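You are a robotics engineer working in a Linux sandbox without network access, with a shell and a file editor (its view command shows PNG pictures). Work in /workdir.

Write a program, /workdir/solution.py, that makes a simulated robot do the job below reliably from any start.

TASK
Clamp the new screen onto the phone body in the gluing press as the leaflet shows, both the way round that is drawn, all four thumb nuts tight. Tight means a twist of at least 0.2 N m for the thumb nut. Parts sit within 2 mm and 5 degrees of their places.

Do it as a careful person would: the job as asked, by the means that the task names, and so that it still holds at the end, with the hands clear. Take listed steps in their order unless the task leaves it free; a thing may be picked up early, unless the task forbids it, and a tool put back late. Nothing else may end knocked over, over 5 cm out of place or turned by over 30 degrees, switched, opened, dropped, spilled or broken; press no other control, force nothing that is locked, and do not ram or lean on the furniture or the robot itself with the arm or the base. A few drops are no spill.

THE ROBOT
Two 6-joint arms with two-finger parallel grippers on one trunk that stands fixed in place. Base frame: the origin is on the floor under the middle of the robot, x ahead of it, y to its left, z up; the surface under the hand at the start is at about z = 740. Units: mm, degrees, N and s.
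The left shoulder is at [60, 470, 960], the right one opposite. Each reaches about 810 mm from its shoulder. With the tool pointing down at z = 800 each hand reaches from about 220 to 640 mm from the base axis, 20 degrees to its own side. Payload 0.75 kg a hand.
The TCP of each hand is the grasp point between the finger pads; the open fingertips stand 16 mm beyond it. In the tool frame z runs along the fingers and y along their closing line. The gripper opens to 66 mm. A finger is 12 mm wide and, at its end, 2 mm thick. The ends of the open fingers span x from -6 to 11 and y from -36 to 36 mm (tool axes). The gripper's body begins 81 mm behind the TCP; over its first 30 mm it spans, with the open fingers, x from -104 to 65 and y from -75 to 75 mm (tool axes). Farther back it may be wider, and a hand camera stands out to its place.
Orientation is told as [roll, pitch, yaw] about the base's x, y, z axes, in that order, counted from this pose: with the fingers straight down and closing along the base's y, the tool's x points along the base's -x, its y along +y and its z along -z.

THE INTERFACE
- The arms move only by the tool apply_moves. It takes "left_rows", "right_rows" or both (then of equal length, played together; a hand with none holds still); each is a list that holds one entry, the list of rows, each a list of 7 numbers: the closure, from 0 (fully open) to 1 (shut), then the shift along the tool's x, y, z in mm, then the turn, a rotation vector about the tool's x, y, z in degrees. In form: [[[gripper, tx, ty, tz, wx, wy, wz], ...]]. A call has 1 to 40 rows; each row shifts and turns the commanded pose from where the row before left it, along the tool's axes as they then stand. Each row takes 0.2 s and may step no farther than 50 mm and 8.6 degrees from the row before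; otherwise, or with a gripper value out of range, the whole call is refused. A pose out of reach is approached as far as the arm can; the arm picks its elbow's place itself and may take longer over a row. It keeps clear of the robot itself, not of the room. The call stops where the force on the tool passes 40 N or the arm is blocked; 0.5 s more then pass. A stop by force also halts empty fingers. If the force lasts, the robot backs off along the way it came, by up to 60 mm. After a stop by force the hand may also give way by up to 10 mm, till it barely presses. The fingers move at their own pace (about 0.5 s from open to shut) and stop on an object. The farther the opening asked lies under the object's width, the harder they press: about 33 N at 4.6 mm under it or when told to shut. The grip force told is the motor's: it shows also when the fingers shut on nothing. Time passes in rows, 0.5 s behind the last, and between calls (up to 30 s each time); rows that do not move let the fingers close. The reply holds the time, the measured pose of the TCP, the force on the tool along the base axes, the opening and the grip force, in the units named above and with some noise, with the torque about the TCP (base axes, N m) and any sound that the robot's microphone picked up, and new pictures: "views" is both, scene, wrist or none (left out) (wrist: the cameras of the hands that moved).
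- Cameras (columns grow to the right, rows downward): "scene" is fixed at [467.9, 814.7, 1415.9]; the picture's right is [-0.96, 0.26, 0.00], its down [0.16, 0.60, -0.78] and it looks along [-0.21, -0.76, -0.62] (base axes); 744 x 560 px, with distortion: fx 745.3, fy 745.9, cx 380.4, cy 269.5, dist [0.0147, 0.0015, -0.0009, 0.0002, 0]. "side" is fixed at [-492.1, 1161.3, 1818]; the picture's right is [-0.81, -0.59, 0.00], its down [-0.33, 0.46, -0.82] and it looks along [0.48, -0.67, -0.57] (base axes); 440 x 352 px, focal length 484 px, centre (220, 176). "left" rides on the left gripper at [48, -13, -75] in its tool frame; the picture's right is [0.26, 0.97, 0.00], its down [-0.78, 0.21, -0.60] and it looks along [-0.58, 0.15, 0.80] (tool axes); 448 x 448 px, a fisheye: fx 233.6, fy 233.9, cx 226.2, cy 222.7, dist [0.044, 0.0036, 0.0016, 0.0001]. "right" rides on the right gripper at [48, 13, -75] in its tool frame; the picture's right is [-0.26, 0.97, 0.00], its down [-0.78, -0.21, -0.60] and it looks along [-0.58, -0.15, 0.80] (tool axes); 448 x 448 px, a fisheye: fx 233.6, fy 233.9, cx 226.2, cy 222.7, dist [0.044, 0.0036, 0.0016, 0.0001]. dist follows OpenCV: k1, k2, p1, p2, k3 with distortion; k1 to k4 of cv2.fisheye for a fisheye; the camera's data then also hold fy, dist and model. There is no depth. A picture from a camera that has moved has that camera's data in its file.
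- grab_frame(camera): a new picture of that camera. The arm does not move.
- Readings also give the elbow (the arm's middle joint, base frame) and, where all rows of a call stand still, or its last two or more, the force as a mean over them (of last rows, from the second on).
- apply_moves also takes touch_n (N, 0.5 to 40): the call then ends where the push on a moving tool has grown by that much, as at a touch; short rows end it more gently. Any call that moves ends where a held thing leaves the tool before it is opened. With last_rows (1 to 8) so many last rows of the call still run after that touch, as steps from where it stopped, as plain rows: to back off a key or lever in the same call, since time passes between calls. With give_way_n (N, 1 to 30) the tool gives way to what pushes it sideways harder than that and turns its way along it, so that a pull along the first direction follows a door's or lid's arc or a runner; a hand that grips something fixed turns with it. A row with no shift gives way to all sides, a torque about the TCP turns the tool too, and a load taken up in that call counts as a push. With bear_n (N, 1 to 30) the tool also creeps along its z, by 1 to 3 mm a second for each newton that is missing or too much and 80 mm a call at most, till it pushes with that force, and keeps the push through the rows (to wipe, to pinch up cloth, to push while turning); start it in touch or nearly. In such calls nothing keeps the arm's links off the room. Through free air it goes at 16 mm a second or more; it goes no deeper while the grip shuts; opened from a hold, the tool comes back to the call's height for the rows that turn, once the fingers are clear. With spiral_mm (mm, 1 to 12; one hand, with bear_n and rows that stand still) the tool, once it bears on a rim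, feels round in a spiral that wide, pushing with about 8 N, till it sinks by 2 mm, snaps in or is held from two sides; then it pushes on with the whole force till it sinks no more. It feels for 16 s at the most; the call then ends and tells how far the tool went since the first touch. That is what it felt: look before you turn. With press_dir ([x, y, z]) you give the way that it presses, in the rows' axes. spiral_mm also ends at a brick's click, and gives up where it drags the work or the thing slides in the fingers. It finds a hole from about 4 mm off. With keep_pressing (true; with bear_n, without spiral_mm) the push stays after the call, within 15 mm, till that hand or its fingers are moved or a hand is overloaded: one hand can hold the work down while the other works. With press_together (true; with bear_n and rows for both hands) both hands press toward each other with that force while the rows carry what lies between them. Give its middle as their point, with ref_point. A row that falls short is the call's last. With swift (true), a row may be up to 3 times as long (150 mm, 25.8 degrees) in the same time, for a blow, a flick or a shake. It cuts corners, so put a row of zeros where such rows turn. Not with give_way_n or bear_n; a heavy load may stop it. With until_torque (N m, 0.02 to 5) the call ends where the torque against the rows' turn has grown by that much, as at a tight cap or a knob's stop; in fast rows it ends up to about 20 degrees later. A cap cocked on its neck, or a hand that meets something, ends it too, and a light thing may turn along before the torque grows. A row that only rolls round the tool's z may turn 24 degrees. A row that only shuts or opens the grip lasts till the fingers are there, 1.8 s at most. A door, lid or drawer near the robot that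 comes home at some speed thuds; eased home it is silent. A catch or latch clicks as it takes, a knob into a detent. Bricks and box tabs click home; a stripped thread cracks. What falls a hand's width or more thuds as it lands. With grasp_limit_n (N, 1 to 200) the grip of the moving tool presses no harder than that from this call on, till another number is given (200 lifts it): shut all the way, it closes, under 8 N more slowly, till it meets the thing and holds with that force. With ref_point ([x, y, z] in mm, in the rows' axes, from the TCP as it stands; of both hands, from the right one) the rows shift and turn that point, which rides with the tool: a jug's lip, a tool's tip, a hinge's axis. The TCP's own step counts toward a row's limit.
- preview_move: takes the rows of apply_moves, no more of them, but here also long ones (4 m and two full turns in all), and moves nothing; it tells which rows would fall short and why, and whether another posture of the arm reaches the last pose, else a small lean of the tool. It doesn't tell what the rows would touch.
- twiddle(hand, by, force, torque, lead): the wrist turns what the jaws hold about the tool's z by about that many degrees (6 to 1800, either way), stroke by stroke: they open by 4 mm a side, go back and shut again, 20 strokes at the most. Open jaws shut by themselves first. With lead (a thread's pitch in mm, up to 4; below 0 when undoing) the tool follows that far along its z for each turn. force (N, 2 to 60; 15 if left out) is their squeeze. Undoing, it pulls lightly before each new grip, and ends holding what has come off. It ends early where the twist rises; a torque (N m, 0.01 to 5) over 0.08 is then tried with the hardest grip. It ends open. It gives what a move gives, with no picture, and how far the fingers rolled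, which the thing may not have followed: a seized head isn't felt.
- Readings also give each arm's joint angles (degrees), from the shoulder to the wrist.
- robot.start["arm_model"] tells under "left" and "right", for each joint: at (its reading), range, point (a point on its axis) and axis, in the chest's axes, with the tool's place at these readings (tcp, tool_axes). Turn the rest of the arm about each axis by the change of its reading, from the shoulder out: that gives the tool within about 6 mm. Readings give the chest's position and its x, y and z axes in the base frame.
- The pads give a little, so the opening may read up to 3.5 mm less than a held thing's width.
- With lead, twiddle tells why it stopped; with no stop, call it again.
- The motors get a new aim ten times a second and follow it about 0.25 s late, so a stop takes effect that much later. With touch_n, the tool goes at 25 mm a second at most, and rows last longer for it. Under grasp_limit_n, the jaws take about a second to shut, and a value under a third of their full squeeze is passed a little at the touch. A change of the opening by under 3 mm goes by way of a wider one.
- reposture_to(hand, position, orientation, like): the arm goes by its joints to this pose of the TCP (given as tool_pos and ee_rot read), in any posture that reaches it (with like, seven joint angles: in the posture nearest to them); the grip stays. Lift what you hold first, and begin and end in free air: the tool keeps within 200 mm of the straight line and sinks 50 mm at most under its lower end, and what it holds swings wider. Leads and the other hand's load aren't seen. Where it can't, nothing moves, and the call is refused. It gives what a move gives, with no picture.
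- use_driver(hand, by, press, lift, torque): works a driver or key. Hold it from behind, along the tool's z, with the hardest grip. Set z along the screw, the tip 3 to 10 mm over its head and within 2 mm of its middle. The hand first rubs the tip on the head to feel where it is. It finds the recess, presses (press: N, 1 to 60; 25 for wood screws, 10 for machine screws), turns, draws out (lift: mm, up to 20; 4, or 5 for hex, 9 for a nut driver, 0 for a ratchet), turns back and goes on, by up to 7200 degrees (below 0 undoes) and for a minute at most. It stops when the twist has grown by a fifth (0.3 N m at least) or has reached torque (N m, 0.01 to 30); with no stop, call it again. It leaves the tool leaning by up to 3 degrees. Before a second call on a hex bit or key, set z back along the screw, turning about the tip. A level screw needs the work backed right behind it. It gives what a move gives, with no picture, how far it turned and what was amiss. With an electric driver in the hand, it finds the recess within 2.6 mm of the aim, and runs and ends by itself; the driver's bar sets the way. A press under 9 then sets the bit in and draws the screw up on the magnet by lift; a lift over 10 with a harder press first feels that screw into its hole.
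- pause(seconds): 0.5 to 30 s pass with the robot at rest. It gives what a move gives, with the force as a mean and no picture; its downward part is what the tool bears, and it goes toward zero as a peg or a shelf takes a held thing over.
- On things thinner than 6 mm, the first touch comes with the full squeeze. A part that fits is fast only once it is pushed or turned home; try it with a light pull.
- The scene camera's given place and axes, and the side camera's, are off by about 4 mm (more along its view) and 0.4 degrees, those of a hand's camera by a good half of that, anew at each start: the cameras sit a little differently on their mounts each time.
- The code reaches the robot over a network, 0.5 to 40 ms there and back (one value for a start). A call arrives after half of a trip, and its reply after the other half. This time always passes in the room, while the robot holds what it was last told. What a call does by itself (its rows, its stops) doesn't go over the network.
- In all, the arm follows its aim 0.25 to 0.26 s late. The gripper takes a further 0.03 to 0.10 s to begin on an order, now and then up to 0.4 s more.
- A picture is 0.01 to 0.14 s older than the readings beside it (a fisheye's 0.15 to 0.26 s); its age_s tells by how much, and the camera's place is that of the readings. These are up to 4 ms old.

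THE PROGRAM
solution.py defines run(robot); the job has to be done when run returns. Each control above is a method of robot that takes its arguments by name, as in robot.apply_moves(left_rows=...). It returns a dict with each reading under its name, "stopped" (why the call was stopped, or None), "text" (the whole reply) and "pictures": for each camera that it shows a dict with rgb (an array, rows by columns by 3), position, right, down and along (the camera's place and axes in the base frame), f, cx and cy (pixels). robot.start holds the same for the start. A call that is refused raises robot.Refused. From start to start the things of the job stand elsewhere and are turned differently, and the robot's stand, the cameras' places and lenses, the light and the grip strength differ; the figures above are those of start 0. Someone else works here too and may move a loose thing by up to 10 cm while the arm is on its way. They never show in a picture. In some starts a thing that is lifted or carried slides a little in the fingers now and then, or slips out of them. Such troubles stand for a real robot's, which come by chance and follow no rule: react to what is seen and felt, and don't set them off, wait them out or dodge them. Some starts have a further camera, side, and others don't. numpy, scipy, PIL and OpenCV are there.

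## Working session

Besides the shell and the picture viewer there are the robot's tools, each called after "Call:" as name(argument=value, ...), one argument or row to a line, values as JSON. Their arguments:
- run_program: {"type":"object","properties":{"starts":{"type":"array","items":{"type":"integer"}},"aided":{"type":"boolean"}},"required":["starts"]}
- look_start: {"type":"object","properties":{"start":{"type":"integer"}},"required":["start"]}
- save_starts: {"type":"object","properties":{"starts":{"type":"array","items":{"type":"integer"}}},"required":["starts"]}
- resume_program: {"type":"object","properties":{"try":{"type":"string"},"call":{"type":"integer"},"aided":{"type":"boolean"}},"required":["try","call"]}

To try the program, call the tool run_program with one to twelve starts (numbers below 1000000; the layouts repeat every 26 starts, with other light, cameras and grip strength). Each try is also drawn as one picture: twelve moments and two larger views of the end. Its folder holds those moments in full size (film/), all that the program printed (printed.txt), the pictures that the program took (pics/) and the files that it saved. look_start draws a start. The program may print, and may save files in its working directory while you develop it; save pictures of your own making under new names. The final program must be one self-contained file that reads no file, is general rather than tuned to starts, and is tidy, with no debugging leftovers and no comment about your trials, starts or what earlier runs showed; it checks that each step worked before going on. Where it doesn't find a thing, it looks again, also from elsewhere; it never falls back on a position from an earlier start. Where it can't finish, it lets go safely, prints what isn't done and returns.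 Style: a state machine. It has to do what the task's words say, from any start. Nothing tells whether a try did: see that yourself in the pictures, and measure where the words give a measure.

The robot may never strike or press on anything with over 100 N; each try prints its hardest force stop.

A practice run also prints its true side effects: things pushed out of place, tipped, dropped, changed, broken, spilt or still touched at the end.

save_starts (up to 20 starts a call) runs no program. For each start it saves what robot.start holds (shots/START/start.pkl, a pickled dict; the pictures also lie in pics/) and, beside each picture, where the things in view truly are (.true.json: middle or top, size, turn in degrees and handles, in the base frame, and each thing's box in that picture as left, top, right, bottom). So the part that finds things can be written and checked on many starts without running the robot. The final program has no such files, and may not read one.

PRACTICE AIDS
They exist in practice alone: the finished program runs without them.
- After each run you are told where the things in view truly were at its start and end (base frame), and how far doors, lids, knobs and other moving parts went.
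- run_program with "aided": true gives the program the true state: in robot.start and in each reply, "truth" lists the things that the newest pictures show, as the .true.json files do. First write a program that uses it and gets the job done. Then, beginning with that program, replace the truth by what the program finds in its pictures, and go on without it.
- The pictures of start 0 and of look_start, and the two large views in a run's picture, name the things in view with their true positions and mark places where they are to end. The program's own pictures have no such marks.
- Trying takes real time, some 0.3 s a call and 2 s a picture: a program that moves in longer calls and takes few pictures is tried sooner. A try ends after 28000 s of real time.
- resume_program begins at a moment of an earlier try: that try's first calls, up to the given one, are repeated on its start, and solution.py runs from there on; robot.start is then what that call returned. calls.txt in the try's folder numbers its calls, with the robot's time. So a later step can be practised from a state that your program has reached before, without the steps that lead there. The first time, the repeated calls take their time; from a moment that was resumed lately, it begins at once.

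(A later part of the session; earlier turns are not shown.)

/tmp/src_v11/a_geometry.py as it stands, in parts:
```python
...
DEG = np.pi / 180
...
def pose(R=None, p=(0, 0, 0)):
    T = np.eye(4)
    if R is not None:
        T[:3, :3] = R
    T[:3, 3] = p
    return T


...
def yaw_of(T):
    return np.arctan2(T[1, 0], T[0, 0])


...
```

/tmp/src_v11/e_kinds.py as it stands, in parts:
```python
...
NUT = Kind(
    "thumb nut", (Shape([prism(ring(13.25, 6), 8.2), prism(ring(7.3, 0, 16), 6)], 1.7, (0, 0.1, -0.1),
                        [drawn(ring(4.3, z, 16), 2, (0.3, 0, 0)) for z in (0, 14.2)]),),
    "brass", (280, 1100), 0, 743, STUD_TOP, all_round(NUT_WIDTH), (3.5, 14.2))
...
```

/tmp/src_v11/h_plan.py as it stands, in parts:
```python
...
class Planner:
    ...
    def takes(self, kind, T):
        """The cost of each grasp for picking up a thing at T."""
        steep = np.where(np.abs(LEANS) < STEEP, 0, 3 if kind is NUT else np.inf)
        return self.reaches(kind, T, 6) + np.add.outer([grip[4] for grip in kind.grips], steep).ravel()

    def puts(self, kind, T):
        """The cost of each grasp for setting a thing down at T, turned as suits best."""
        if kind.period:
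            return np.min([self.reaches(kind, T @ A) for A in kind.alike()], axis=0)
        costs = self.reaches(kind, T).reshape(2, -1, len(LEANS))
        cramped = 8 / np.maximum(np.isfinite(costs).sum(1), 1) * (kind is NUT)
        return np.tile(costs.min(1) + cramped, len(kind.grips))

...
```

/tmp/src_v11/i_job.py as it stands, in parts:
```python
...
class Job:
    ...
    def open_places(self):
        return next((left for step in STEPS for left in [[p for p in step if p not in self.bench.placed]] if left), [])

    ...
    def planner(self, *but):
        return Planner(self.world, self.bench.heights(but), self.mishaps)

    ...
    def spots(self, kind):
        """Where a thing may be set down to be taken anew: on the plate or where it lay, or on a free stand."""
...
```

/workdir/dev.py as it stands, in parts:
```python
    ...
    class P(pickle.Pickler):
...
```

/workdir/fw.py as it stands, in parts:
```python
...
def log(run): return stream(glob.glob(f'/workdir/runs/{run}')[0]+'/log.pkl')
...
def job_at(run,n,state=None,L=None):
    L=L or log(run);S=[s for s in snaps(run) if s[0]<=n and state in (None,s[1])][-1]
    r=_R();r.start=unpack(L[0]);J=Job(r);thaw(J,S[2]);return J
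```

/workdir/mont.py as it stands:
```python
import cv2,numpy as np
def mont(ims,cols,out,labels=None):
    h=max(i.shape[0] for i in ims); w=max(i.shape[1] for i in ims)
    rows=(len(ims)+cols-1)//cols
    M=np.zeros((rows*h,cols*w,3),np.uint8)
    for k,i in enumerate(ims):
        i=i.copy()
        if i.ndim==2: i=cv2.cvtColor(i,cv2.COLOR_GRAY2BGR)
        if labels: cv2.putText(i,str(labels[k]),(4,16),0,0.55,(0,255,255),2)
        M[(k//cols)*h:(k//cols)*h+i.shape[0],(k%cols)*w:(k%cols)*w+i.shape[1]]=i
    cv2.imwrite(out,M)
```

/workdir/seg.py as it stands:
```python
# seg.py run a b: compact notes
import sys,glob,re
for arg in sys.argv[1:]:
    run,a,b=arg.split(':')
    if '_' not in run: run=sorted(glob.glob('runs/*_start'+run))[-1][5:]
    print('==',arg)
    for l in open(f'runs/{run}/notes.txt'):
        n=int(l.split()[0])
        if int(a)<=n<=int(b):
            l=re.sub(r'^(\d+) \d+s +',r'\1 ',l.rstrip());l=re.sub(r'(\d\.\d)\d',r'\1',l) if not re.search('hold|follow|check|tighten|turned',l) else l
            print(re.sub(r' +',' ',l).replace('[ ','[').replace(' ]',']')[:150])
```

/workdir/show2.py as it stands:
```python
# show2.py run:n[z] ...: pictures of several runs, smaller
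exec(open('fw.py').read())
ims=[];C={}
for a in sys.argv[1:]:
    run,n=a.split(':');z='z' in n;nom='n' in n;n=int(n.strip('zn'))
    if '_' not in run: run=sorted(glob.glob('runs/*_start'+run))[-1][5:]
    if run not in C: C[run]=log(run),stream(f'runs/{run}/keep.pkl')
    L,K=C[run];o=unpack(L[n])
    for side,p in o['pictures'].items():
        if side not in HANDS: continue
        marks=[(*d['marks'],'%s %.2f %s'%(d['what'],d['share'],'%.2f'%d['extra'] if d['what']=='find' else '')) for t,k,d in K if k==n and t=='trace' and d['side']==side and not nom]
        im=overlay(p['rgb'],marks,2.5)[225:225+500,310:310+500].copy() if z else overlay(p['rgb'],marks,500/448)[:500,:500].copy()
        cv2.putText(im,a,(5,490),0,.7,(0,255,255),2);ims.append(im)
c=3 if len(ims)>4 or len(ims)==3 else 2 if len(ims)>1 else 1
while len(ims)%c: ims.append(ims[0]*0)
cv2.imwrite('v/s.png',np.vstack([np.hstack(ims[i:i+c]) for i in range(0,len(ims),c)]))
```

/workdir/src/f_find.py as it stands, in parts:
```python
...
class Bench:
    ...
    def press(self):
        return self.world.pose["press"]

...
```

View /workdir/v/s.png

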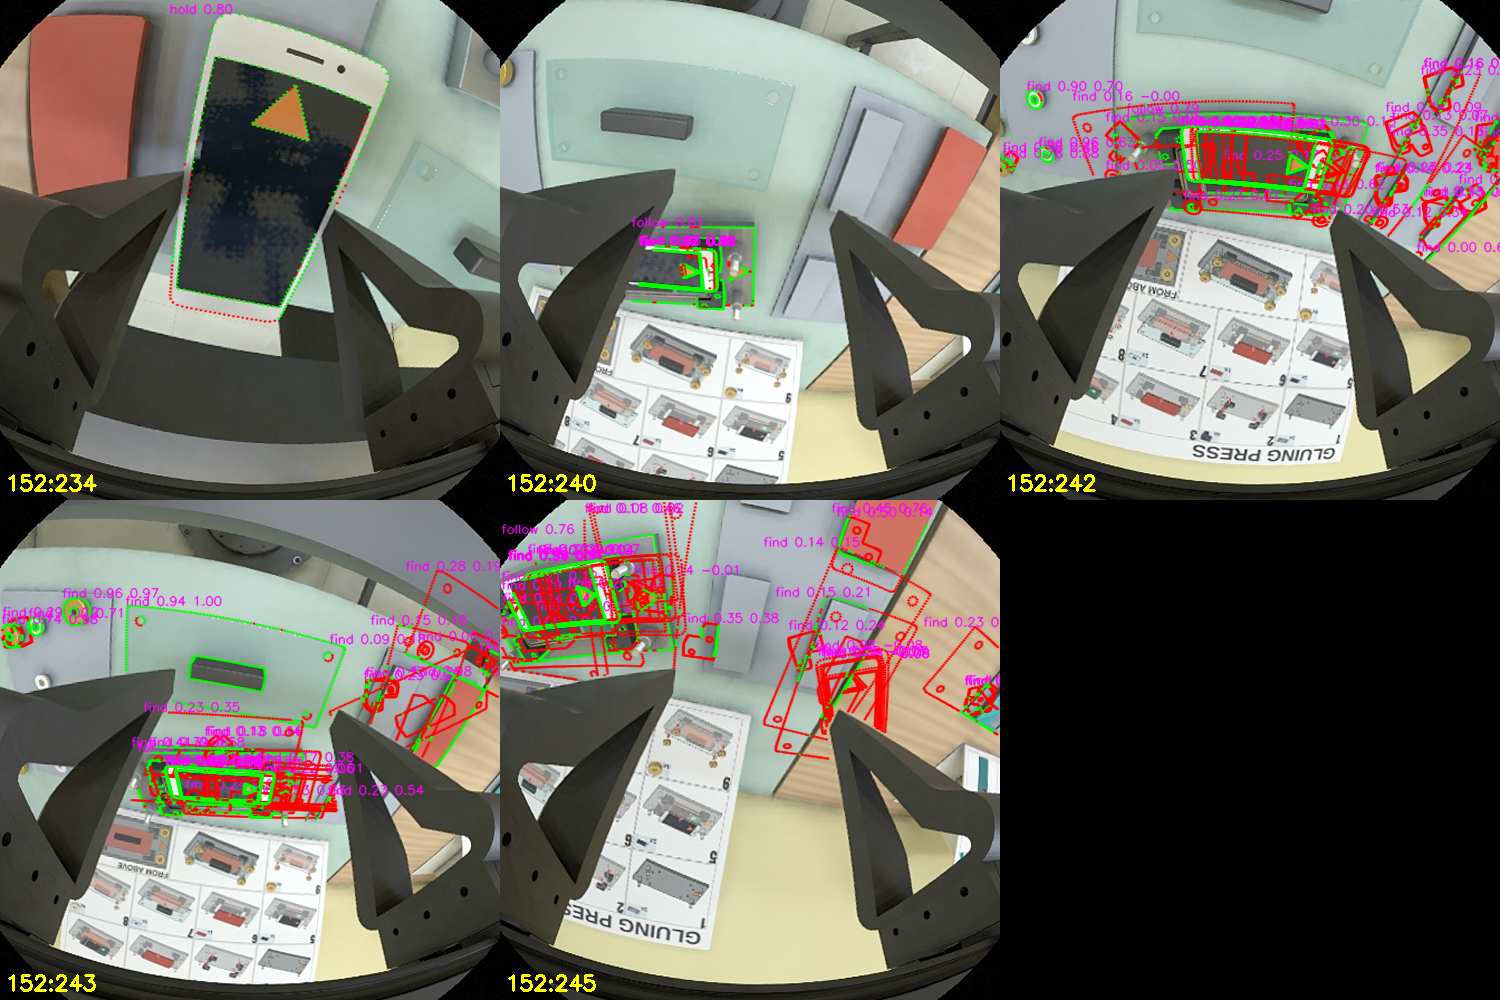

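```bash
cd /workdir && cat src/h_plan.py; sed -n 1,174p src/e_kinds.py
```

```text
# ---------------------------------------------------------------- choosing grasps and ways

NEVER = 1000.0
NOTCH = 7.5 * DEG
LEANS = np.array([0] + [sign * lean for lean in (7, 14, 21, 27, 33, 39, 45, 57, 69, 135) for sign in (1, -1)]) * DEG
FORK, BEHIND = 12, 16   # to push a flat part, the fingers open as for this width and come down so far behind its end
STEEP = 50 * DEG    # a grasp that leans more suits only a nut, to draw it out or to right it


def slab(xs, ys, zs, gap=9):
    axes = [np.linspace(lo, hi, int((hi - lo) / gap) + 2) for lo, hi in (xs, ys)]
    return np.array(list(itertools.product(*axes, zs)))


def wireframe(pieces, gap):
    """Points along all the edges of convex pieces."""
    return np.vstack([Shape([piece], gap, 0).edges.point for piece in pieces] + list(pieces))


FINGER = np.vstack([wireframe(FINGER_PIECES[:1], 5), wireframe(FINGER_PIECES[1:], 12)])
PALM = np.vstack([slab((-22, 22), (-75, 75), (-78,)), slab((-104, 0), (-28, 28), (-81,)), slab((0, 68), (-32, 32), (-72,)),
                  slab((-125, 70), (-30, 30), (-125,), 30), slab((-22, 22), (-75, 75), (-105,), 25),
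                  ring(55, -160, 12), ring(55, -200, 12)])


def hand_points(opening):
    return np.vstack([(FINGER + (0, opening / 2, 0)) * (1, s, 1) for s in (1, -1)] + [PALM])


def gape(width):
    """How far the fingers open round a thing of this width."""
    return min(width + 13, WIDE)


def clearance(heights, poses, points):
    """For each pose, the least height of these points over the map."""
    p = points @ poses[:, :3, :3].transpose(0, 2, 1) + poses[:, None, :3, 3]
    spots = cells(p)
    return (p[..., 2] - heights[spots[..., 1], spots[..., 0]]).min(1)


@functools.lru_cache(None)
def grasps(kind):
    """The tool's pose in the thing's frame for each grip and lean, and the widths."""
    low, high = kind.band
    poses = []
    for (x, y, yaw, *_), lean in itertools.product(kind.grips, LEANS):
        sin, cos = np.abs([np.sin(lean), np.cos(lean)])
        depth = ((high - low) / 2 - (1 if kind is WASHER else 5) * sin) / cos if cos > np.cos(STEEP) else 5
        R = rz(yaw * DEG) @ ry(lean) @ DOWN
        poses.append(pose(R, (x, y, (low + high) / 2) - R @ (TIP - (1.5 * (kind is NUT), 0, depth))))
    return np.array(poses), np.repeat([grip[3] for grip in kind.grips], len(LEANS))


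class Planner:
    """Judges tool poses against the arms' reach, a map of heights, and the poses where an arm came to grief."""

    def __init__(self, world, heights, mishaps):
        self.world, self.mishaps = world, mishaps
        self.tight, self.roomy = grown(heights, 1), grown(heights, 4)

    def cost(self, side, poses, widths, floor, give=0):
        """What speaks against each of these tool poses: lean, stretch, joints near their ends and lack of room.

        As a last resort, the hand may use up so much (give) of the map's margins.
        """
        cost = np.full(len(poses), np.inf)
        q = joints(side, poses) - self.world.error[side][:6]
        far = stretch(side, poses)
        able = ((far < REACH) & (np.abs(q / DEG - (0, 0, 90, 0, 65, 0)) < (170, 69.5, 85, 100, 53, 165)).all(1)
                & (-poses[:, 2, 2] > np.cos(STEEP)) & ((poses[:, 2, :3] @ PALM.T).min(1) + poses[:, 2, 3] > TABLE))
        for width in np.unique(widths[able]):
            k = np.flatnonzero(able & (widths == width))
            points = hand_points(gape(width))
            tight, roomy = (clearance(np.where(h > floor + 1, h, 0), poses[k], points) for h in (self.tight, self.roomy))
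            cramped = np.where(tight < 1 - give, np.inf, (tight < 1) * (25 - 3 * tight) + 1.5 * np.clip(1 - roomy / 10, 0, 1))
            cost[k] = (cramped + (lean_of(poses[k]) / (20 * DEG)) ** 2 + (q[k, 5] / (200 * DEG)) ** 2
                       + np.clip((far[k] - REACH + 20) / 12, 0, 2) ** 2)
        for T in self.mishaps[side]:
            cost += 2 * ((np.hypot(*(poses[:, :2, 3] - T[:2, 3]).T) < 25) & (np.abs(poses[:, :3, :3] - T[:3, :3]).max((1, 2)) < 0.35))
        return cost + np.clip((q[:, [1, 2, 4]] / DEG - (64.5, 128, 25)) / (1.5, 5, -2), 0, None).sum(1)

    def floor(self, kind, T):
        """The height of what a thing at T rests on."""
        low, (column, row) = carry(T, kind.corners)[:, 2].min(), cells(T[:3, 3])
        return self.tight[row, column] if low < self.tight[row, column] < low + 8 else low

    def reaches(self, kind, T, give=0):
        """The cost of the tool's pose in each grasp of a thing at T, for each arm."""
        poses, widths = grasps(kind)
        return np.array([self.cost(side, T @ poses, widths, self.floor(kind, T), give) for side in HANDS])

    def takes(self, kind, T):
        """The cost of each grasp for picking up a thing at T."""
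        steep = np.where(np.abs(LEANS) < STEEP, 0, 3 if kind is NUT else np.inf)
        return self.reaches(kind, T, 6) + np.add.outer([grip[4] for grip in kind.grips], steep).ravel()

    def puts(self, kind, T):
        """The cost of each grasp for setting a thing down at T, turned as suits best."""
        if kind.period:
            return np.min([self.reaches(kind, T @ A) for A in kind.alike()], axis=0)
        costs = self.reaches(kind, T).reshape(2, -1, len(LEANS))
        cramped = 8 / np.maximum(np.isfinite(costs).sum(1), 1) * (kind is NUT)
        return np.tile(costs.min(1) + cramped, len(kind.grips))

    def best_hold(self, side, kind, T, hold, width):
        """The tool pose that sets a held thing down at T, and its cost."""
        poses = np.array([T @ A @ inv(hold) for A in kind.alike()])
        cost = self.cost(side, poses, np.full(len(poses), width), self.floor(kind, T))
        return poses[cost.argmin()], cost.min()

    def best_shove(self, kind, T):
        """The cost, arm, first tool pose and shift of the push that best frees a thing at T; none goes to the table's edge."""
        poses, floor = grasps(kind)[0][:2 * len(LEANS)], self.floor(kind, T)
        T, nose = pose(rz(yaw_of(T)), (*T[:2, 3], floor)), kind.corners[:, 0].max()
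        ways = [(np.inf, None, None, None)]
        for length in (-95, -70, -45, 45, 70, 95):
            push = length * T[:3, 0]
            path = np.array([shifted(T, part * push) for part in np.linspace(0, 1, 5)])
            if unit(push)[0] > -0.35 and clearance(self.tight, path, slab((-nose, nose), (-12, 12), (2,))).min() > 0:
                behind = pose(p=(-np.sign(length) * (nose + BEHIND), 0, 0)) @ poses
                after = self.takes(kind, path[-1]).min() + abs(length) / 25
                for side in HANDS:
                    costs = np.max([self.cost(side, S @ behind, np.full(len(poses), FORK), floor) for S in path], 0)
                    ways.append((costs.min() + after, side, T @ behind[costs.argmin()], push))
        return min(ways, key=lambda way: way[0])

    def stroke(self, side, T, hold):
        """The longest run of tool poses that turns a nut at T clockwise, each a notch on from the last."""
        poses = np.array([T @ pose(rz(-a)) @ inv(hold) for a in np.arange(0, 2 * np.pi - 0.01, NOTCH)])
        able = np.isfinite(self.cost(side, poses, np.full(len(poses), NUT_WIDTH), TABLE + 47))
        able, poses = (np.roll(v, -joints(side, poses)[:, 5].argmin(), 0) for v in (able, poses))
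        runs = [list(run) for ok, run in itertools.groupby(range(len(poses)), able.__getitem__) if ok]
        return poses[max(runs, key=len, default=[])]

    def best_stroke(self, T, at_work):
        """The arm and hold that turn a nut at T farthest for their lean, and that stroke; the arm at work is preferred."""
        holds = [inv(grasp) for grasp in grasps(NUT)[0][:(np.abs(LEANS) < STEEP).sum()]]
        return max(((side, hold, self.stroke(side, T, hold)) for side in HANDS for hold in holds),
                   key=lambda way: (len(way[2]) - 1) * (1.2 if way[0] == at_work else 1) / (1 + (lean_of(way[1]) / (25 * DEG)) ** 2))

    def route(self, side, start, goal, points, via=()):
        """Poses that lead up, across (via these spots) and down to the goal with these points of the tool in the clear."""
        for z in np.arange(min(start[2, 3], goal[2, 3]), 1000, 6):
            a, b = (within_reach(side, shifted(T, max(0, z - T[2, 3]) * UP), REACH + 3) for T in (start, goal))
            middle = way(side, a, b, 2)[0]
            bends = [pose(middle[:3, :3], (*spot, middle[2, 3])) for spot in via]
            across = [T for ends in zip([a] + bends, bends + [b]) for T in way(side, *ends, 24)]
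            if clearance(self.roomy, np.array([a, *across]), points).min() > 12:
                break
        return [a] * int(a[2, 3] > start[2, 3] + 1) + bends + [b] * int(b[2, 3] > goal[2, 3] + 1) + [goal]


# ---------------------------------------------------------------- the things of the job

@dataclass(eq=False)
class Kind:
    """A kind of thing: its looks, the coloured patch that gives it away, and how it is gripped."""
    name: str
    shapes: tuple
    tint: str
    area: tuple             # the patch's least and greatest area
    period: float           # the turn after which the thing looks the same; 0 if it is round
    rest: float             # the likeliest height of its underside
    gate: float = 0.0       # the height in the press at which it meets what guides it
    grips: tuple = ()       # x, y and the tool's yaw (degrees) in the thing's frame, the width, and a cost
    band: tuple = (0, 0)    # the heights on the thing between which the fingertips hold it
    squeeze: float = 200.0  # the hardest that the fingers may press it (N)
    pieces: list = None
    patch: list = None

    def __post_init__(self):
        self.pieces = self.pieces or [piece for shape in self.shapes for piece in shape.pieces]
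        self.patch = self.patch or self.pieces
        self.corners = np.vstack(self.pieces)
        self.mark = np.vstack(self.patch).mean(0)
        self.radius = np.hypot(*self.corners[:, :2].T).max()
        self.small = bool(self.radius < 30)

    def __call__(self, eye):
        return Edges.join([shape(eye) for shape in self.shapes])

    def perch(self, T):
        """How far the origin of a thing that has toppled over lies above what it rests on."""
        return T[2, 3] - carry(T, self.corners)[:, 2].min() if T[2, 2] < 0.5 else 0.0

    def alike(self):
        """The turns that leave the thing as it was."""
        return [pose(rz(a)) for a in np.arange(0, 2 * np.pi - 0.01, self.period or 15 * DEG)]


def arrow(tip, foot, half, z):
    return np.array([(tip, 0, z), (foot, -half, z), (foot, half, z)], float)


def across(width, spots=(0, -14, 14, -26, 26)):
    return tuple((x, 0, yaw, width, abs(x) / 7) for x in spots for yaw in (0, 180))


def all_round(width, diagonal=0):
    """Grips of a round thing; the diagonal ones cost more if it rests on a square post."""
    return tuple((0, 0, yaw, width, diagonal * (20 < yaw % 90 < 70)) for yaw in range(0, 360, 15))


QUARTERS = ((1, 1), (-1, 1), (-1, -1), (1, -1))
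STUDS = [(92.0 * sx, 34.3 * sy) for sx, sy in QUARTERS]
BASE_TOP, PIN_TOP, BLOCK_TOP, STUD_TOP = 14.0, 22.5, 30.8, 54.7
POSTS = [prism(ring(r, BASE_TOP, 8, stud), top - BASE_TOP) for stud in STUDS for r, top in ((6.5, 34), (4, STUD_TOP))]
STUD_ENDS = [prism(ring(4, 46, 8, stud), STUD_TOP - 46) for stud in STUDS]
NUT_WIDTH, PITCH = 26.5, 1.25
ASKEW = 8.0     # the cost of a grip that turns the thing as it closes, and so serves only to draw it out
BASE_ARROW, SCREEN_ARROW = arrow(-106.6, -84, 13.25, BASE_TOP), arrow(-46.7, -30.1, 10.05, 3)
BASE_RIM, BASE_MARK = drawn(oblong(220, 110, BASE_TOP), 2.5, (0, 0.6, 0)), drawn(BASE_ARROW, 1.5, (0, 0.15, 0))
LEG = np.array([(x, y, z) for x, z in ((0, 0), (13.1, 0), (13.1, 16.8), (1.7, 16.8), (0, 14.6)) for y in (-16, 13.1)])
BOARD = oblong(31.9, 46.9, 8, centre=(-41.3, 0))
HANDLE = prism(oblong(68, 15, 8), 23.5)
WASHER_RIM, WASHER_HOLE = drawn(ring(10, 3.8, 32), 2, (-0.25, 0.3, -0.1)), drawn(ring(4.4, 3.8, 16), 2, (0.25, -0.3, 0.1))

PRESS = Kind(
    "press", (flat(BASE_RIM, BASE_MARK),), "orange", (60, 520), 2 * np.pi, TABLE,
    pieces=[prism(oblong(220, 110, 0), BASE_TOP)] + POSTS, patch=[BASE_ARROW])
BLOCK = Kind(
    "corner block", (Shape([LEG, LEG[:, [1, 0, 2]]], 1.2, (0.5, 0, 0),
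                           [drawn(ring(2.7, 16.8, 12, hole), 2, (0.6, 0, 0)) for hole in ((8, -8), (-8, 8))]),),
    "black", (330, 1700), 2 * np.pi, 744, PIN_TOP, band=(4, 16.8),
    grips=tuple((x, y, yaw + flip + skew, width, ASKEW * (skew != 0))
                for skew in (0, -15, 15) for flip in (0, 180) for x, y, yaw, width in (
        (6.55, -1.45, 0, 29.1), (-1.45, 6.55, 90, 29.1), (6.55, -10, 90, 13.1), (-10, 6.55, 0, 13.1))))
PAD = Kind(
    "silicone pad", (Shape([prism(oblong(126.4, 58.3, 0, 3.5), 5)], 2.5, (0, 0.1, -0.05)),),
    "red", (3000, 11000), np.pi, 751, BLOCK_TOP, across(58), (0.5, 5))
BODY = Kind(
    "phone body", (Shape([prism(oblong(126.8, 58.4, 0, 5), 8)], 2.5, (0, 0.12, -0.1),
                         [drawn(BOARD, 2.5, (0, -0.15, 0)), drawn(oblong(60.5, 45.1, 8, centre=(9.05, 0)), 2.5, (0.4, 0, 0)),
                          drawn(oblong(13.8, 46.9, 8, centre=(50.4, 0)), 2.5, (0.4, 0, 0))]),),
    "green", (500, 2000), 2 * np.pi, 751, BLOCK_TOP, across(58), (1.5, 8), patch=[BOARD])
SCREEN = Kind(
    "screen", (Shape([prism(oblong(126, 58.1, 0, 5.5), 3)], 2.5, (-0.2, 0, 0),
                     [drawn(oblong(98.9, 52.3, 3, centre=(0.8, 0)), 2.5, (0.15, 0, 0)),
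                      drawn(SCREEN_ARROW, 1.5, (-0.2, 0.05, 0))]),),
    "orange", (60, 350), 2 * np.pi, 751, BLOCK_TOP, across(58), (-0.7, 3), patch=[SCREEN_ARROW])
PLATE = Kind(
    "pressure plate", (Shape([prism(oblong(212, 94, 0), 8)], 3, (0.3, -1.0, 0),
                             [drawn(ring(4.6, 8, 10, stud), 3, (-0.3, 1.0, 0)) for stud in STUDS]),
                       Shape([HANDLE], 2, (0.3, 0, 0))),
    "black", (750, 4500), np.pi, 741, STUD_TOP, across(15, (0,)), (13, 31.5), patch=[HANDLE])
WASHER = Kind(
    "washer", (flat(WASHER_RIM, WASHER_HOLE),),
    "white", (150, 520), 0, 749, STUD_TOP, all_round(20, 3), (0, 3.8), 14, pieces=[prism(ring(10, 0), 3.8)])
NUT = Kind(
    "thumb nut", (Shape([prism(ring(13.25, 6), 8.2), prism(ring(7.3, 0, 16), 6)], 1.7, (0, 0.1, -0.1),
                        [drawn(ring(4.3, z, 16), 2, (0.3, 0, 0)) for z in (0, 14.2)]),),
    "brass", (280, 1100), 0, 743, STUD_TOP, all_round(NUT_WIDTH), (3.5, 14.2))
PARTS = (BLOCK, PAD, BODY, SCREEN, PLATE, WASHER, NUT)

# A tipped washer's side is as bright as its face, so that its whole outline shows.
TIPPED_WASHER = replace(WASHER, shapes=(Shape([prism(ring(10, 0, 32), 3.8)], 2, (-0.2, 0.3, -0.1), [WASHER_HOLE]),))
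TIPPED = 20 * DEG


def washer_in_shade(eye):
    """All of a washer's edges that show; between the fingers it may be lighter or darker than its ground."""
    rim, hole = (edges.moved(pose(p=(0, 0, -3.8)), 0) for edges in (WASHER_RIM, WASHER_HOLE))
    sight = hole.point + (eye - hole.point) * 3.8 / eye[2]
    return Edges.join([WASHER_RIM, WASHER_HOLE, rim[((eye - rim.point) * rim.outward).sum(1) > 15],
                       hole[np.hypot(*sight[:, :2].T) < 3.9]]).moved(np.eye(4), (0.35, 0.45, 0.2))


@dataclass(eq=False)
class Thing:
    """A loose part in the room's frame, or a part's place in the press's frame."""
    kind: Kind
    pose: np.ndarray
    merit: float = 0.0
    fallen: bool = False        # it may lie askew, and higher than usual
    misplaced: bool = False     # it is in the press, and was seen not to sit right

    @property
    def footing(self):
        return self.pose[2, 3] - self.kind.perch(self.pose)


# The leaflet's steps, each with its places in the press, whose arrow points along -x.
STEPS = (
    [Thing(BLOCK, pose(rz(k * np.pi / 2), (63.4 * sx, 29.4 * sy, BASE_TOP))) for k, (sx, sy) in enumerate(QUARTERS)],
    [Thing(PAD, pose(p=(0, 0, BASE_TOP)))],
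    [Thing(BODY, pose(p=(0, 0, 19)))],
    [Thing(SCREEN, pose(p=(0, 0, 27)))],
    [Thing(PAD, pose(p=(0, 0, 30)))],
    [Thing(PLATE, pose(p=(0, 0, 35)))],
    [Thing(WASHER, pose(p=(*stud, 43))) for stud in STUDS],
    [Thing(NUT, pose(p=(*stud, 47))) for stud in STUDS],
)


def plate_over_base(eye):
    """The plate's far top edges, where they show against the base."""
    rim = drawn(oblong(212, 94, 8), 4, (0, -0.8, 0))
    behind = rim.point + (rim.point - eye) * 29 / (eye[2] - 8)
    return rim[(np.abs(behind[:, :2]) < (108, 53)).all(1) & (((eye - rim.point) * rim.outward).sum(1) < 0)]


# What shows well of the parts once the plate is on.
UNDER_GLASS = {
    PAD: [flat(drawn(oblong(126.4, 58.3, 5), 4, (0, 0.45, 0)))],
    PLATE: [plate_over_base, Shape([HANDLE], 3, (0.3, 0, 0))],
    WASHER: [Shape(WASHER.pieces, 3, (-0.1, 0.3, -0.25))],
}


def assembly(placed, glass, eye):
    """The press as seen from eye with these parts in it, and with the plate over it at the pose glass, or None."""
    solids = [(None, planes_of(post)) for post in POSTS]
    solids += [(t, planes_of(carry(t.pose, piece))) for t in placed for piece in (t.kind.patch if t.kind is PLATE else t.kind.pieces)]
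    parts = [(None, BASE_RIM), (None, BASE_MARK)]
    if glass is None:
        parts += [(t, BLOCK(carry(inv(t.pose), eye))[::2].moved(t.pose)) for t in placed if t.kind is BLOCK]
    else:
        bare, dimmed = (crossing(planes_of(carry(glass, PLATE.pieces[0])), BASE_RIM.point, eye, margin) for margin in (1.5, -1.5))
        parts = [(None, BASE_RIM[bare < 0]), (None, BASE_RIM[dimmed > 0].moved(np.eye(4), (0, 1.2, 0))),
                 (None, BASE_MARK.moved(np.eye(4), (0, 0.35, 0)))]
        for t in placed:
            parts += [(t, shape(carry(inv(t.pose), eye)).moved(t.pose)) for shape in UNDER_GLASS.get(t.kind, ())]
    return replace(PRESS, shapes=(flat(*(part[np.all([crossing(planes, part.point, eye, 1.0) < 3.5 for t, planes in solids
                                                      if t is None or t is not owner], 0)] for owner, part in parts)),))
```

```bash
cd /workdir && python seg.py 144:476:545 | grep -v "follow press\|aim \|lower:" | cut -c1-140; python seg.py 135:590:860 | grep -v "follow press\|aim \|lower:" | awk 'NR<40 || NR>200' | cut -c1-120 | head -90
```

```text
== 144:476:545
478 plan washer [423.8 -34.3 745.1] left cost 1.5 lean 14 width 20 place [-92. -34.3]
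478 STATE approach
480 found off by [-1.7 2.4 -3.2] lean 0
480 plan washer [422.1 -31.8 741.8] left cost 1.5 lean 14 width 20 place [-92. -34.3]
480 STATE grasp
481 follow washer 1.00 48 [0.2 0.13 -1.24 -0.26 -0.03 0.03]
490 gripped 20.4 [-1.5 1.2 -2.2 0.1 -0.0 -0.1]
491 hold washer 0.88 46 [0.12 0.39 0.28 0.18 0.23 -0.06]
491 overhang -0.5
491 STATE insert
492 hold washer 0.98 51 [-0.02 0.05 0.09 0.81 0.05 0.04]
493 hold washer 0.94 48 [-0.05 0.07 0.12 0.34 0.09 0.]
503 hold washer 0.61 31 [-0.16 0.15 0.2 0.84 0.12 0.04]
503 washer at [0.6 0.5 0.7] 0.7 True
503 seated [-0.5 0.6 -0.7 -0.5 -0.5 -0.2]
503 STATE release
505 STATE check
505 check washer 0.77 34 [-0.33 0.36 1.18 -0.07 -0.07 -0.]
505 STATE choose
505 plan washer [511.9 -210.6 754.1] right cost 3.4 lean 21 width 20 place [92. 34.3]
505 STATE approach
507 STATE seek
512 STATE choose
512 STATE survey
521 loose [('b nut', [492.0, -163.0, 741.0], 1.7), ('b nut', [414.0, -292.0, 741.0], 1.7), ('b nut', [533.0, -166.0, 741.0], 1.7), ('b nut',
521 STATE choose
521 STATE survey
530 loose [('b nut', [493.0, -160.0, 741.0], 1.7), ('b nut', [531.0, -166.0, 741.0], 1.7), ('b nut', [414.0, -293.0, 741.0], 1.7), ('b nut',
530 STATE choose
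530 STATE survey
539 loose [('b nut', [415.0, -291.0, 741.0], 1.7), ('b nut', [494.0, -162.0, 741.0], 1.7), ('b nut', [348.0, -287.0, 742.0], 1.7), ('b nut',
539 STATE choose
539 STATE survey
539 STATE finish
== 135:590:860
591 check thumb nut 0.95 70 [0.17 0.55 -1.01 -0.2 -0.05 -0.]
592 STATE choose
592 plan thumb nut [670.9 -218.0 741.] right cost 8.2 lean 27 width 26 place [92. 34.3]
592 STATE approach
594 found off by [-4.4 2.2 -1.6] lean 0
594 plan thumb nut [666.4 -215.8 739.3] right cost 8.2 lean 27 width 26 place [92. 34.3]
594 STATE grasp
595 follow thumb nut 0.85 63 [-2.65 -0.38 -1.63 0.01 0.11 0.]
604 gripped 24.2 [0.4 -0.5 -0.9 -0.0 0.0 -0.1]
605 hold thumb nut 0.85 44 [1.33 0.26 3. -0.05 0.15 0.]
605 overhang -0.3
605 STATE insert
606 hold thumb nut 0.84 47 [-0.5 -0.02 0.13 0.24 -1.14 0.02]
607 hold thumb nut 0.91 50 [-0.22 -0.05 0.13 -0.14 0.27 0.02]
613 first stroke 12 [-1.1 1.2 0.3] -0.0
614 pulled up 0.4 23.9 10.6
614 seated [0.6 1.8 -7.8 0.4 -0.4 83.4]
614 STATE release
617 STATE check
617 check thumb nut 0.96 71 [-0.22 0.18 6.98 -0.31 -0.34 -0.]
617 STATE choose
617 STATE screw
617 stroke of 10 right lean 21 [92. 34.3]
618 check thumb nut 0.88 65 [0.04 0.27 7.51 -0.35 -0.11 0.]
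639 grip 25.5 [-3.3 0.5 5.8]
640 turned 0.03 [-0.02 -1.61 -0.04 0.25 0.15 -0.13] [-0.35 -0.29 4.65]
643 check thumb nut 0.95 71 [0.24 0.11 7.24 0.24 -0. 0.]
643 back 7.2 [-1.8 2.4 -1.8 -0.2 0.3 0.6]
646 grip 26.6 [-3.8 0.4 8.7]
647 turned -0.02 [0.3 -0.11 -2.09 -0.29 1.23 0.12] [-0.91 1.04 -0.71]
650 check thumb nut 0.91 68 [0.31 0.21 6.86 -0.18 -0.21 -0.]
650 back 6.8 [-1.4 0.7 -1.5 -0.2 0.2 0.1]
651 grip 25.0 [2.0 1.1 13.5]
652 turned -0.04 [0.13 -0.72 -1. 0.11 0.46 -0.35] [-0.7 0.79 -0.07]
654 check thumb nut 0.93 69 [0.28 0.37 6.64 -0.15 -0.18 -0.]
654 back 6.6 [-1.2 0.3 -1.2 -0.0 0.0 0.2]
655 grip 26.4 [2.0 1.0 13.8]
656 turned -0.01 [0.13 -1.02 -0.33 0.26 0.23 -0.45] [-1.79 0.46 -0.54]
```

```bash
cd /workdir && python seg.py 135:824:860 144:376:412 | grep -v "follow press\|aim \|lower:" | cut -c1-200; python show2.py 144:507n 144:508n 144:509n 135:832 135:833 135:834
```

```text
== 135:824:860
824 check thumb nut 0.96 71 [-0.14 -0.77 -0.05 0.19 0.23 -0.]
825 STATE choose
825 plan thumb nut [301.0 -234.2 741.] left cost 1000.0 lean 0 width 26 place [-92. 34.3]
825 STATE inspect
826 inspected [299.2 -239.6 736.8] -0.0
826 plan thumb nut [299.2 -239.6 736.8] left cost 1000.0 lean 0 width 26 place [-92. 34.3]
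826 STATE survey
835 loose [('b nut', [298.0, -236.0, 741.0], 1.7)]
835 STATE choose
835 plan thumb nut [297.6 -236.3 741.] left cost 1000.0 lean 0 width 26 place [-92. 34.3]
835 STATE inspect
836 inspected [298.4 -239.0 738.2] 0.0
836 plan thumb nut [298.4 -239.0 738.2] left cost 1000.0 lean 0 width 26 place [-92. 34.3]
836 STATE survey
845 loose [('b nut', [298.0, -235.0, 741.0], 1.6)]
845 STATE choose
845 plan thumb nut [298.0 -234.9 741.] left cost 1000.0 lean 0 width 26 place [-92. 34.3]
845 STATE inspect
846 inspected [299.3 -237.2 739.1] -0.0
846 plan thumb nut [299.3 -237.2 739.1] left cost 1000.0 lean 0 width 26 place [-92. 34.3]
846 STATE survey
855 loose [('b nut', [298.0, -236.0, 743.0], 1.6)]
855 STATE choose
855 plan thumb nut [297.7 -235.8 743.1] left cost 1000.0 lean 0 width 26 place [-92. 34.3]
855 STATE inspect
856 inspected [299.1 -237.3 738.2] 0.0
856 plan thumb nut [299.1 -237.3 738.2] left cost 1000.0 lean 0 width 26 place [-92. 34.3]
856 STATE survey
856 STATE finish
== 144:376:412
376 STATE check
376 check pressure plate 0.84 197 [0.48 0.12 0.97 -0.41 0.43 0.48]
376 STATE choose
376 plan washer [514.0 -212.2 752.6] right cost 0.4 lean 7 width 20 place [92. -34.3]
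376 STATE approach
378 found off by [-0.9 2.4 3.2] lean 0
378 plan washer [513.0 -209.7 755.8] right cost 0.4 lean 7 width 20 place [92. -34.3]
378 STATE grasp
379 follow washer 1.00 48 [-0.79 -0.65 -2.21 0.36 -0.75 -0.04]
386 gripped 13.6 [0.0 -0.9 -0.9 -0.1 0.2 0.1]
386 TROUBLE the fingers missed the washer
386 STATE recover
388 STATE choose
388 plan washer [444.9 -213.2 752.1] right cost 0.4 lean 7 width 20 place [92. -34.3]
388 STATE approach
389 found off by [0.5 2.1 3.0] lean 0
389 plan washer [445.4 -211.1 755.1] right cost 0.4 lean 7 width 20 place [92. -34.3]
389 STATE grasp
390 follow washer 1.00 48 [0.27 -0.1 -1.87 0.03 -0.11 0.02]
398 gripped 17.7 [0.1 -0.0 -0.8 -0. 0.2 0.0]
399 hold washer 0.62 30 [4.07 1.44 2.16 -6.06 -0.55 -0.75]
399 overhang 3.5
399 STATE insert
400 hold washer 0.86 42 [-0.32 0.22 0.25 -3.71 -0.98 -0.51]
401 hold washer 0.88 42 [-0.33 -0.08 0.46 -1.15 -0.27 -0.15]
401 STATE lay_down
406 laid at [-2.9 -1.5 -3.8 -0.3 0.3 0.2]
408 plan washer [422.8 -35. 743.6] left cost 2.8 lean 14 width 20 place [-92. 34.3]
408 STATE approach
410 found off by [-2.6 1.7 -1.8] lean 0
410 plan washer [420.1 -33.2 741.8] left cost 2.8 lean 14 width 20 place [-92. 34.3]
410 STATE grasp
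411 follow washer 1.00 48 [0.57 0.09 -0.57 -0.05 0.11 0.02]
```

View /workdir/v/s.png

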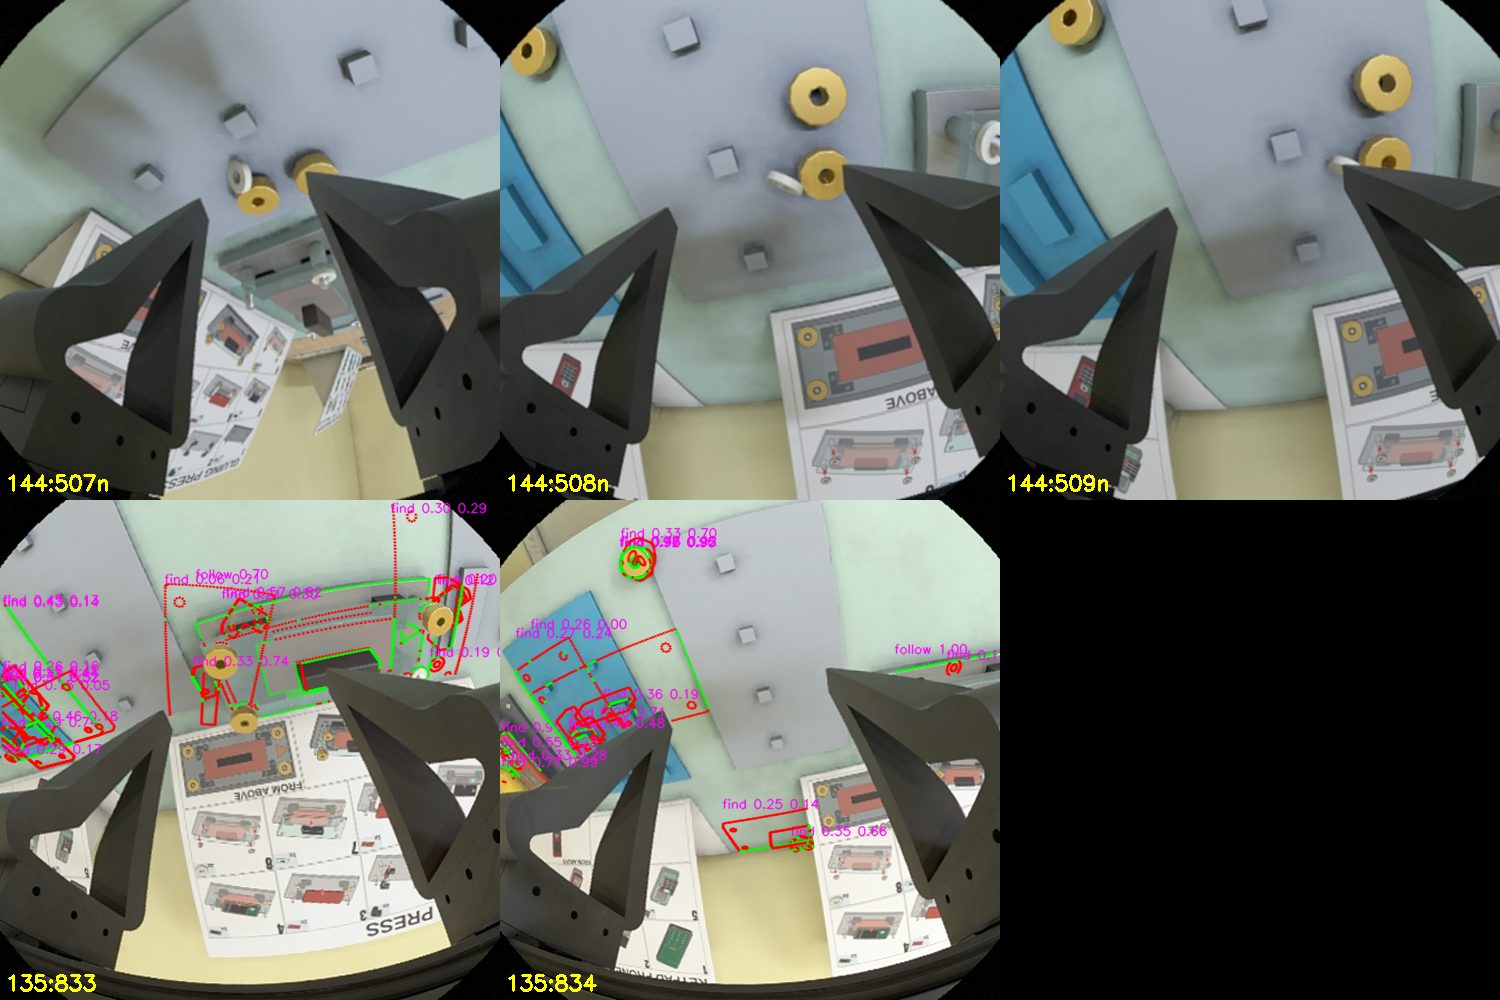

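```bash
cd /workdir && cat > t137.py <<'E'
exec(open('fw.py').read())
r='029_start135';L=log(r)
for n in (403,525,592,825,835,855):
    J=job_at(r,n,'choose',L);B=J.bench;P=J.planner()
    print(n,'press',B.press[:3,3],yaw_of(B.press)/DEG,'leaflet',B.leaflets[0].pose[:2,3],yaw_of(B.leaflets[0].pose)/DEG,len(B.leaflets[0].sightings),J.world.error['left'][:6]/DEG)
    for p in J.open_places():
        T=B.press@p.pose;c=P.puts(NUT,T);print('   ',p.pose[:2,3],T[:2,3],c.min(1),np.isfinite(c).sum(1))
    for t in B.loose:
        c=J.planner(t).takes(NUT,t.pose);print('   take',t.pose[:3,3],c.min(1))
    print('   spots',len(J.spots(NUT)))
print(np.array(B.leaflets[0].sightings)*(1,1,1/DEG))
E
python t137.py; python seg.py 135:340:404 | grep "plan\|STATE" | head -20;  python seg.py 135:0:860 | grep "plan thumb" | cut -c1-110 | head -8
```

```text
403 press [521.39  58.08 739.98] -88.643198568905 leaflet [610.43  60.51] -0.4292767477578334 7 [-0.62  0.07 -0.21  0.74  0.11 -2.16]
    [92.  34.3] [557.84 -33.13] [5.8  3.17] [144 240]
    [-92.   34.3] [553.48 150.82] [0.69  inf] [360   0]
    [-92.  -34.3] [484.9  149.19] [0.36  inf] [360   0]
    [ 92.  -34.3] [489.26 -34.76] [3.15 1.38] [240 336]
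   take [ 482.22 -116.73  741.  ] [44.07  0.  ]
   take [ 448.14 -256.73  741.  ] [inf  0.]
   take [ 670.91 -218.06  741.  ] [ inf 1.81]
   take [ 301.05 -234.26  741.  ] [inf  0.]
   spots 0
525 press [519.13  56.91 739.94] -89.72393305610593 leaflet [610.43  60.51] -0.4292767477578334 7 [-0.73  0.07 -0.22  0.79  0.16 -2.11]
    [92.  34.3] [553.85 -35.05] [5.39 2.94] [144 240]
    [-92.   34.3] [552.97 148.95] [0.69  inf] [360   0]
    [-92.  -34.3] [484.37 148.62] [0.36  inf] [360   0]
   take [ 482.22 -116.73  741.  ] [inf  0.]
   take [ 670.91 -218.06  741.  ] [ inf 1.81]
   take [ 301.05 -234.26  741.  ] [inf  0.]
   spots 0
592 press [516.57  59.23 739.95] -88.74009501241378 leaflet [610.43  60.51] -0.4292767477578334 7 [-0.74 -0.02 -0.04  0.8   0.06 -2.07]
    [92.  34.3] [552.88 -32.12] [5.39 3.17] [144 240]
    [-92.   34.3] [548.83 151.84] [0.62  inf] [360   0]
   take [ 670.91 -218.06  741.  ] [ inf 1.81]
   take [ 301.05 -234.26  741.  ] [inf  0.]
   spots 0
825 press [516.04  58.32 739.96] -89.32933118816094 leaflet [610.43  60.51] -0.4292767477578334 7 [-0.73 -0.04 -0.01  0.81  0.03 -2.05]
    [-92.   34.3] [549.23 150.6 ] [0.62  inf] [360   0]
   take [ 301.05 -234.26  741.  ] [inf  0.]
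   spots 0
835 press [515.94  57.81 739.95] -89.28233976565014 leaflet [609.38  60.51] -0.2749523857209194 13 [-0.73 -0.04  0.    0.83  0.02 -2.05]
    [-92.   34.3] [549.04 150.1 ] [0.62  inf] [360   0]
   take [ 297.64 -236.37  741.  ] [inf  0.]
   spots 0
855 press [516.34  58.02 739.94] -89.21461367813251 leaflet [605.69  60.51] -0.22339957670517802 25 [-0.7  -0.01 -0.07  0.86  0.06 -2.09]
    [-92.   34.3] [549.32 150.31] [0.62  inf] [360   0]
   take [ 297.73 -235.84  743.12] [inf  0.]
   spots 0
[[611.6   59.31  -1.43]
 [613.81  71.6    0.  ]
 [611.08  69.28  -0.12]
 [610.43  69.03   0.52]
 [609.38  60.51  -0.52]
 [610.22  58.9   -0.56]
 [608.52  60.15  -0.43]
 [624.79  73.9   -0.05]
 [605.1   63.37  -0.3 ]
 [604.75  63.39   0.05]
 [605.53  57.5   -0.34]
 [606.02  56.35  -0.22]
 [605.09  59.13  -0.27]
 [604.27  60.53  -0.2 ]
 [606.54  65.8   -0.42]
 [605.69  63.13  -0.08]
 [604.19  62.94  -0.13]
 [605.28  58.62  -0.33]
 [604.31  57.57  -0.05]
 [604.2   58.85  -0.3 ]
 [604.14  59.39   0.22]
 [604.63  64.48  -0.85]
 [605.87  62.26   0.04]
 [601.22  56.87   0.93]
 [606.38  58.13  -0.68]]
340 STATE check
340 STATE choose
340 plan washer [329.4 -163.4 751.1] left cost 8.3 lean 33 width 20 place [-92. 34.3]
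340 STATE approach
342 plan washer [326.8 -163.1 754.1] left cost 8.3 lean 33 width 20 place [-92. 34.3]
342 STATE grasp
354 STATE insert
371 STATE release
374 STATE check
374 STATE choose
374 plan washer [395.9 -164.1 751.2] left cost 15.2 lean 39 width 20 place [-92. -34.3]
374 STATE approach
375 plan washer [393.1 -164.5 753.8] left cost 14.6 lean 39 width 20 place [-92. -34.3]
375 STATE grasp
388 STATE insert
399 STATE release
402 STATE check
402 STATE choose
402 plan thumb nut [448.1 -256.7 741.] right cost 3.3 lean 14 width 26 place [92. -34.3]
402 STATE approach
402 plan thumb nut [448.1 -256.7 741.] right cost 3.3 lean 14 width 26 place [92. -34.3]
404 plan thumb nut [446.7 -256.2 739.6] right cost 3.3 lean 14 width 26 place [92. -34.3]
523 plan thumb nut [482.2 -116.7 741.] right cost 7.0 lean 21 width 26 place [92. 34.3]
524 plan thumb nut [475.3 -118.3 742.3] left cost 23.5 lean 45 width 26 place [-92. -34.3]
527 plan thumb nut [476.3 -118.3 746.0] left cost 19.0 lean 39 width 26 place [-92. -34.3]
592 plan thumb nut [670.9 -218.0 741.] right cost 8.2 lean 27 width 26 place [92. 34.3]
594 plan thumb nut [666.4 -215.8 739.3] right cost 8.2 lean 27 width 26 place [92. 34.3]
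825 plan thumb nut [301.0 -234.2 741.] left cost 1000.0 lean 0 width 26 place [-92. 34.3]
```

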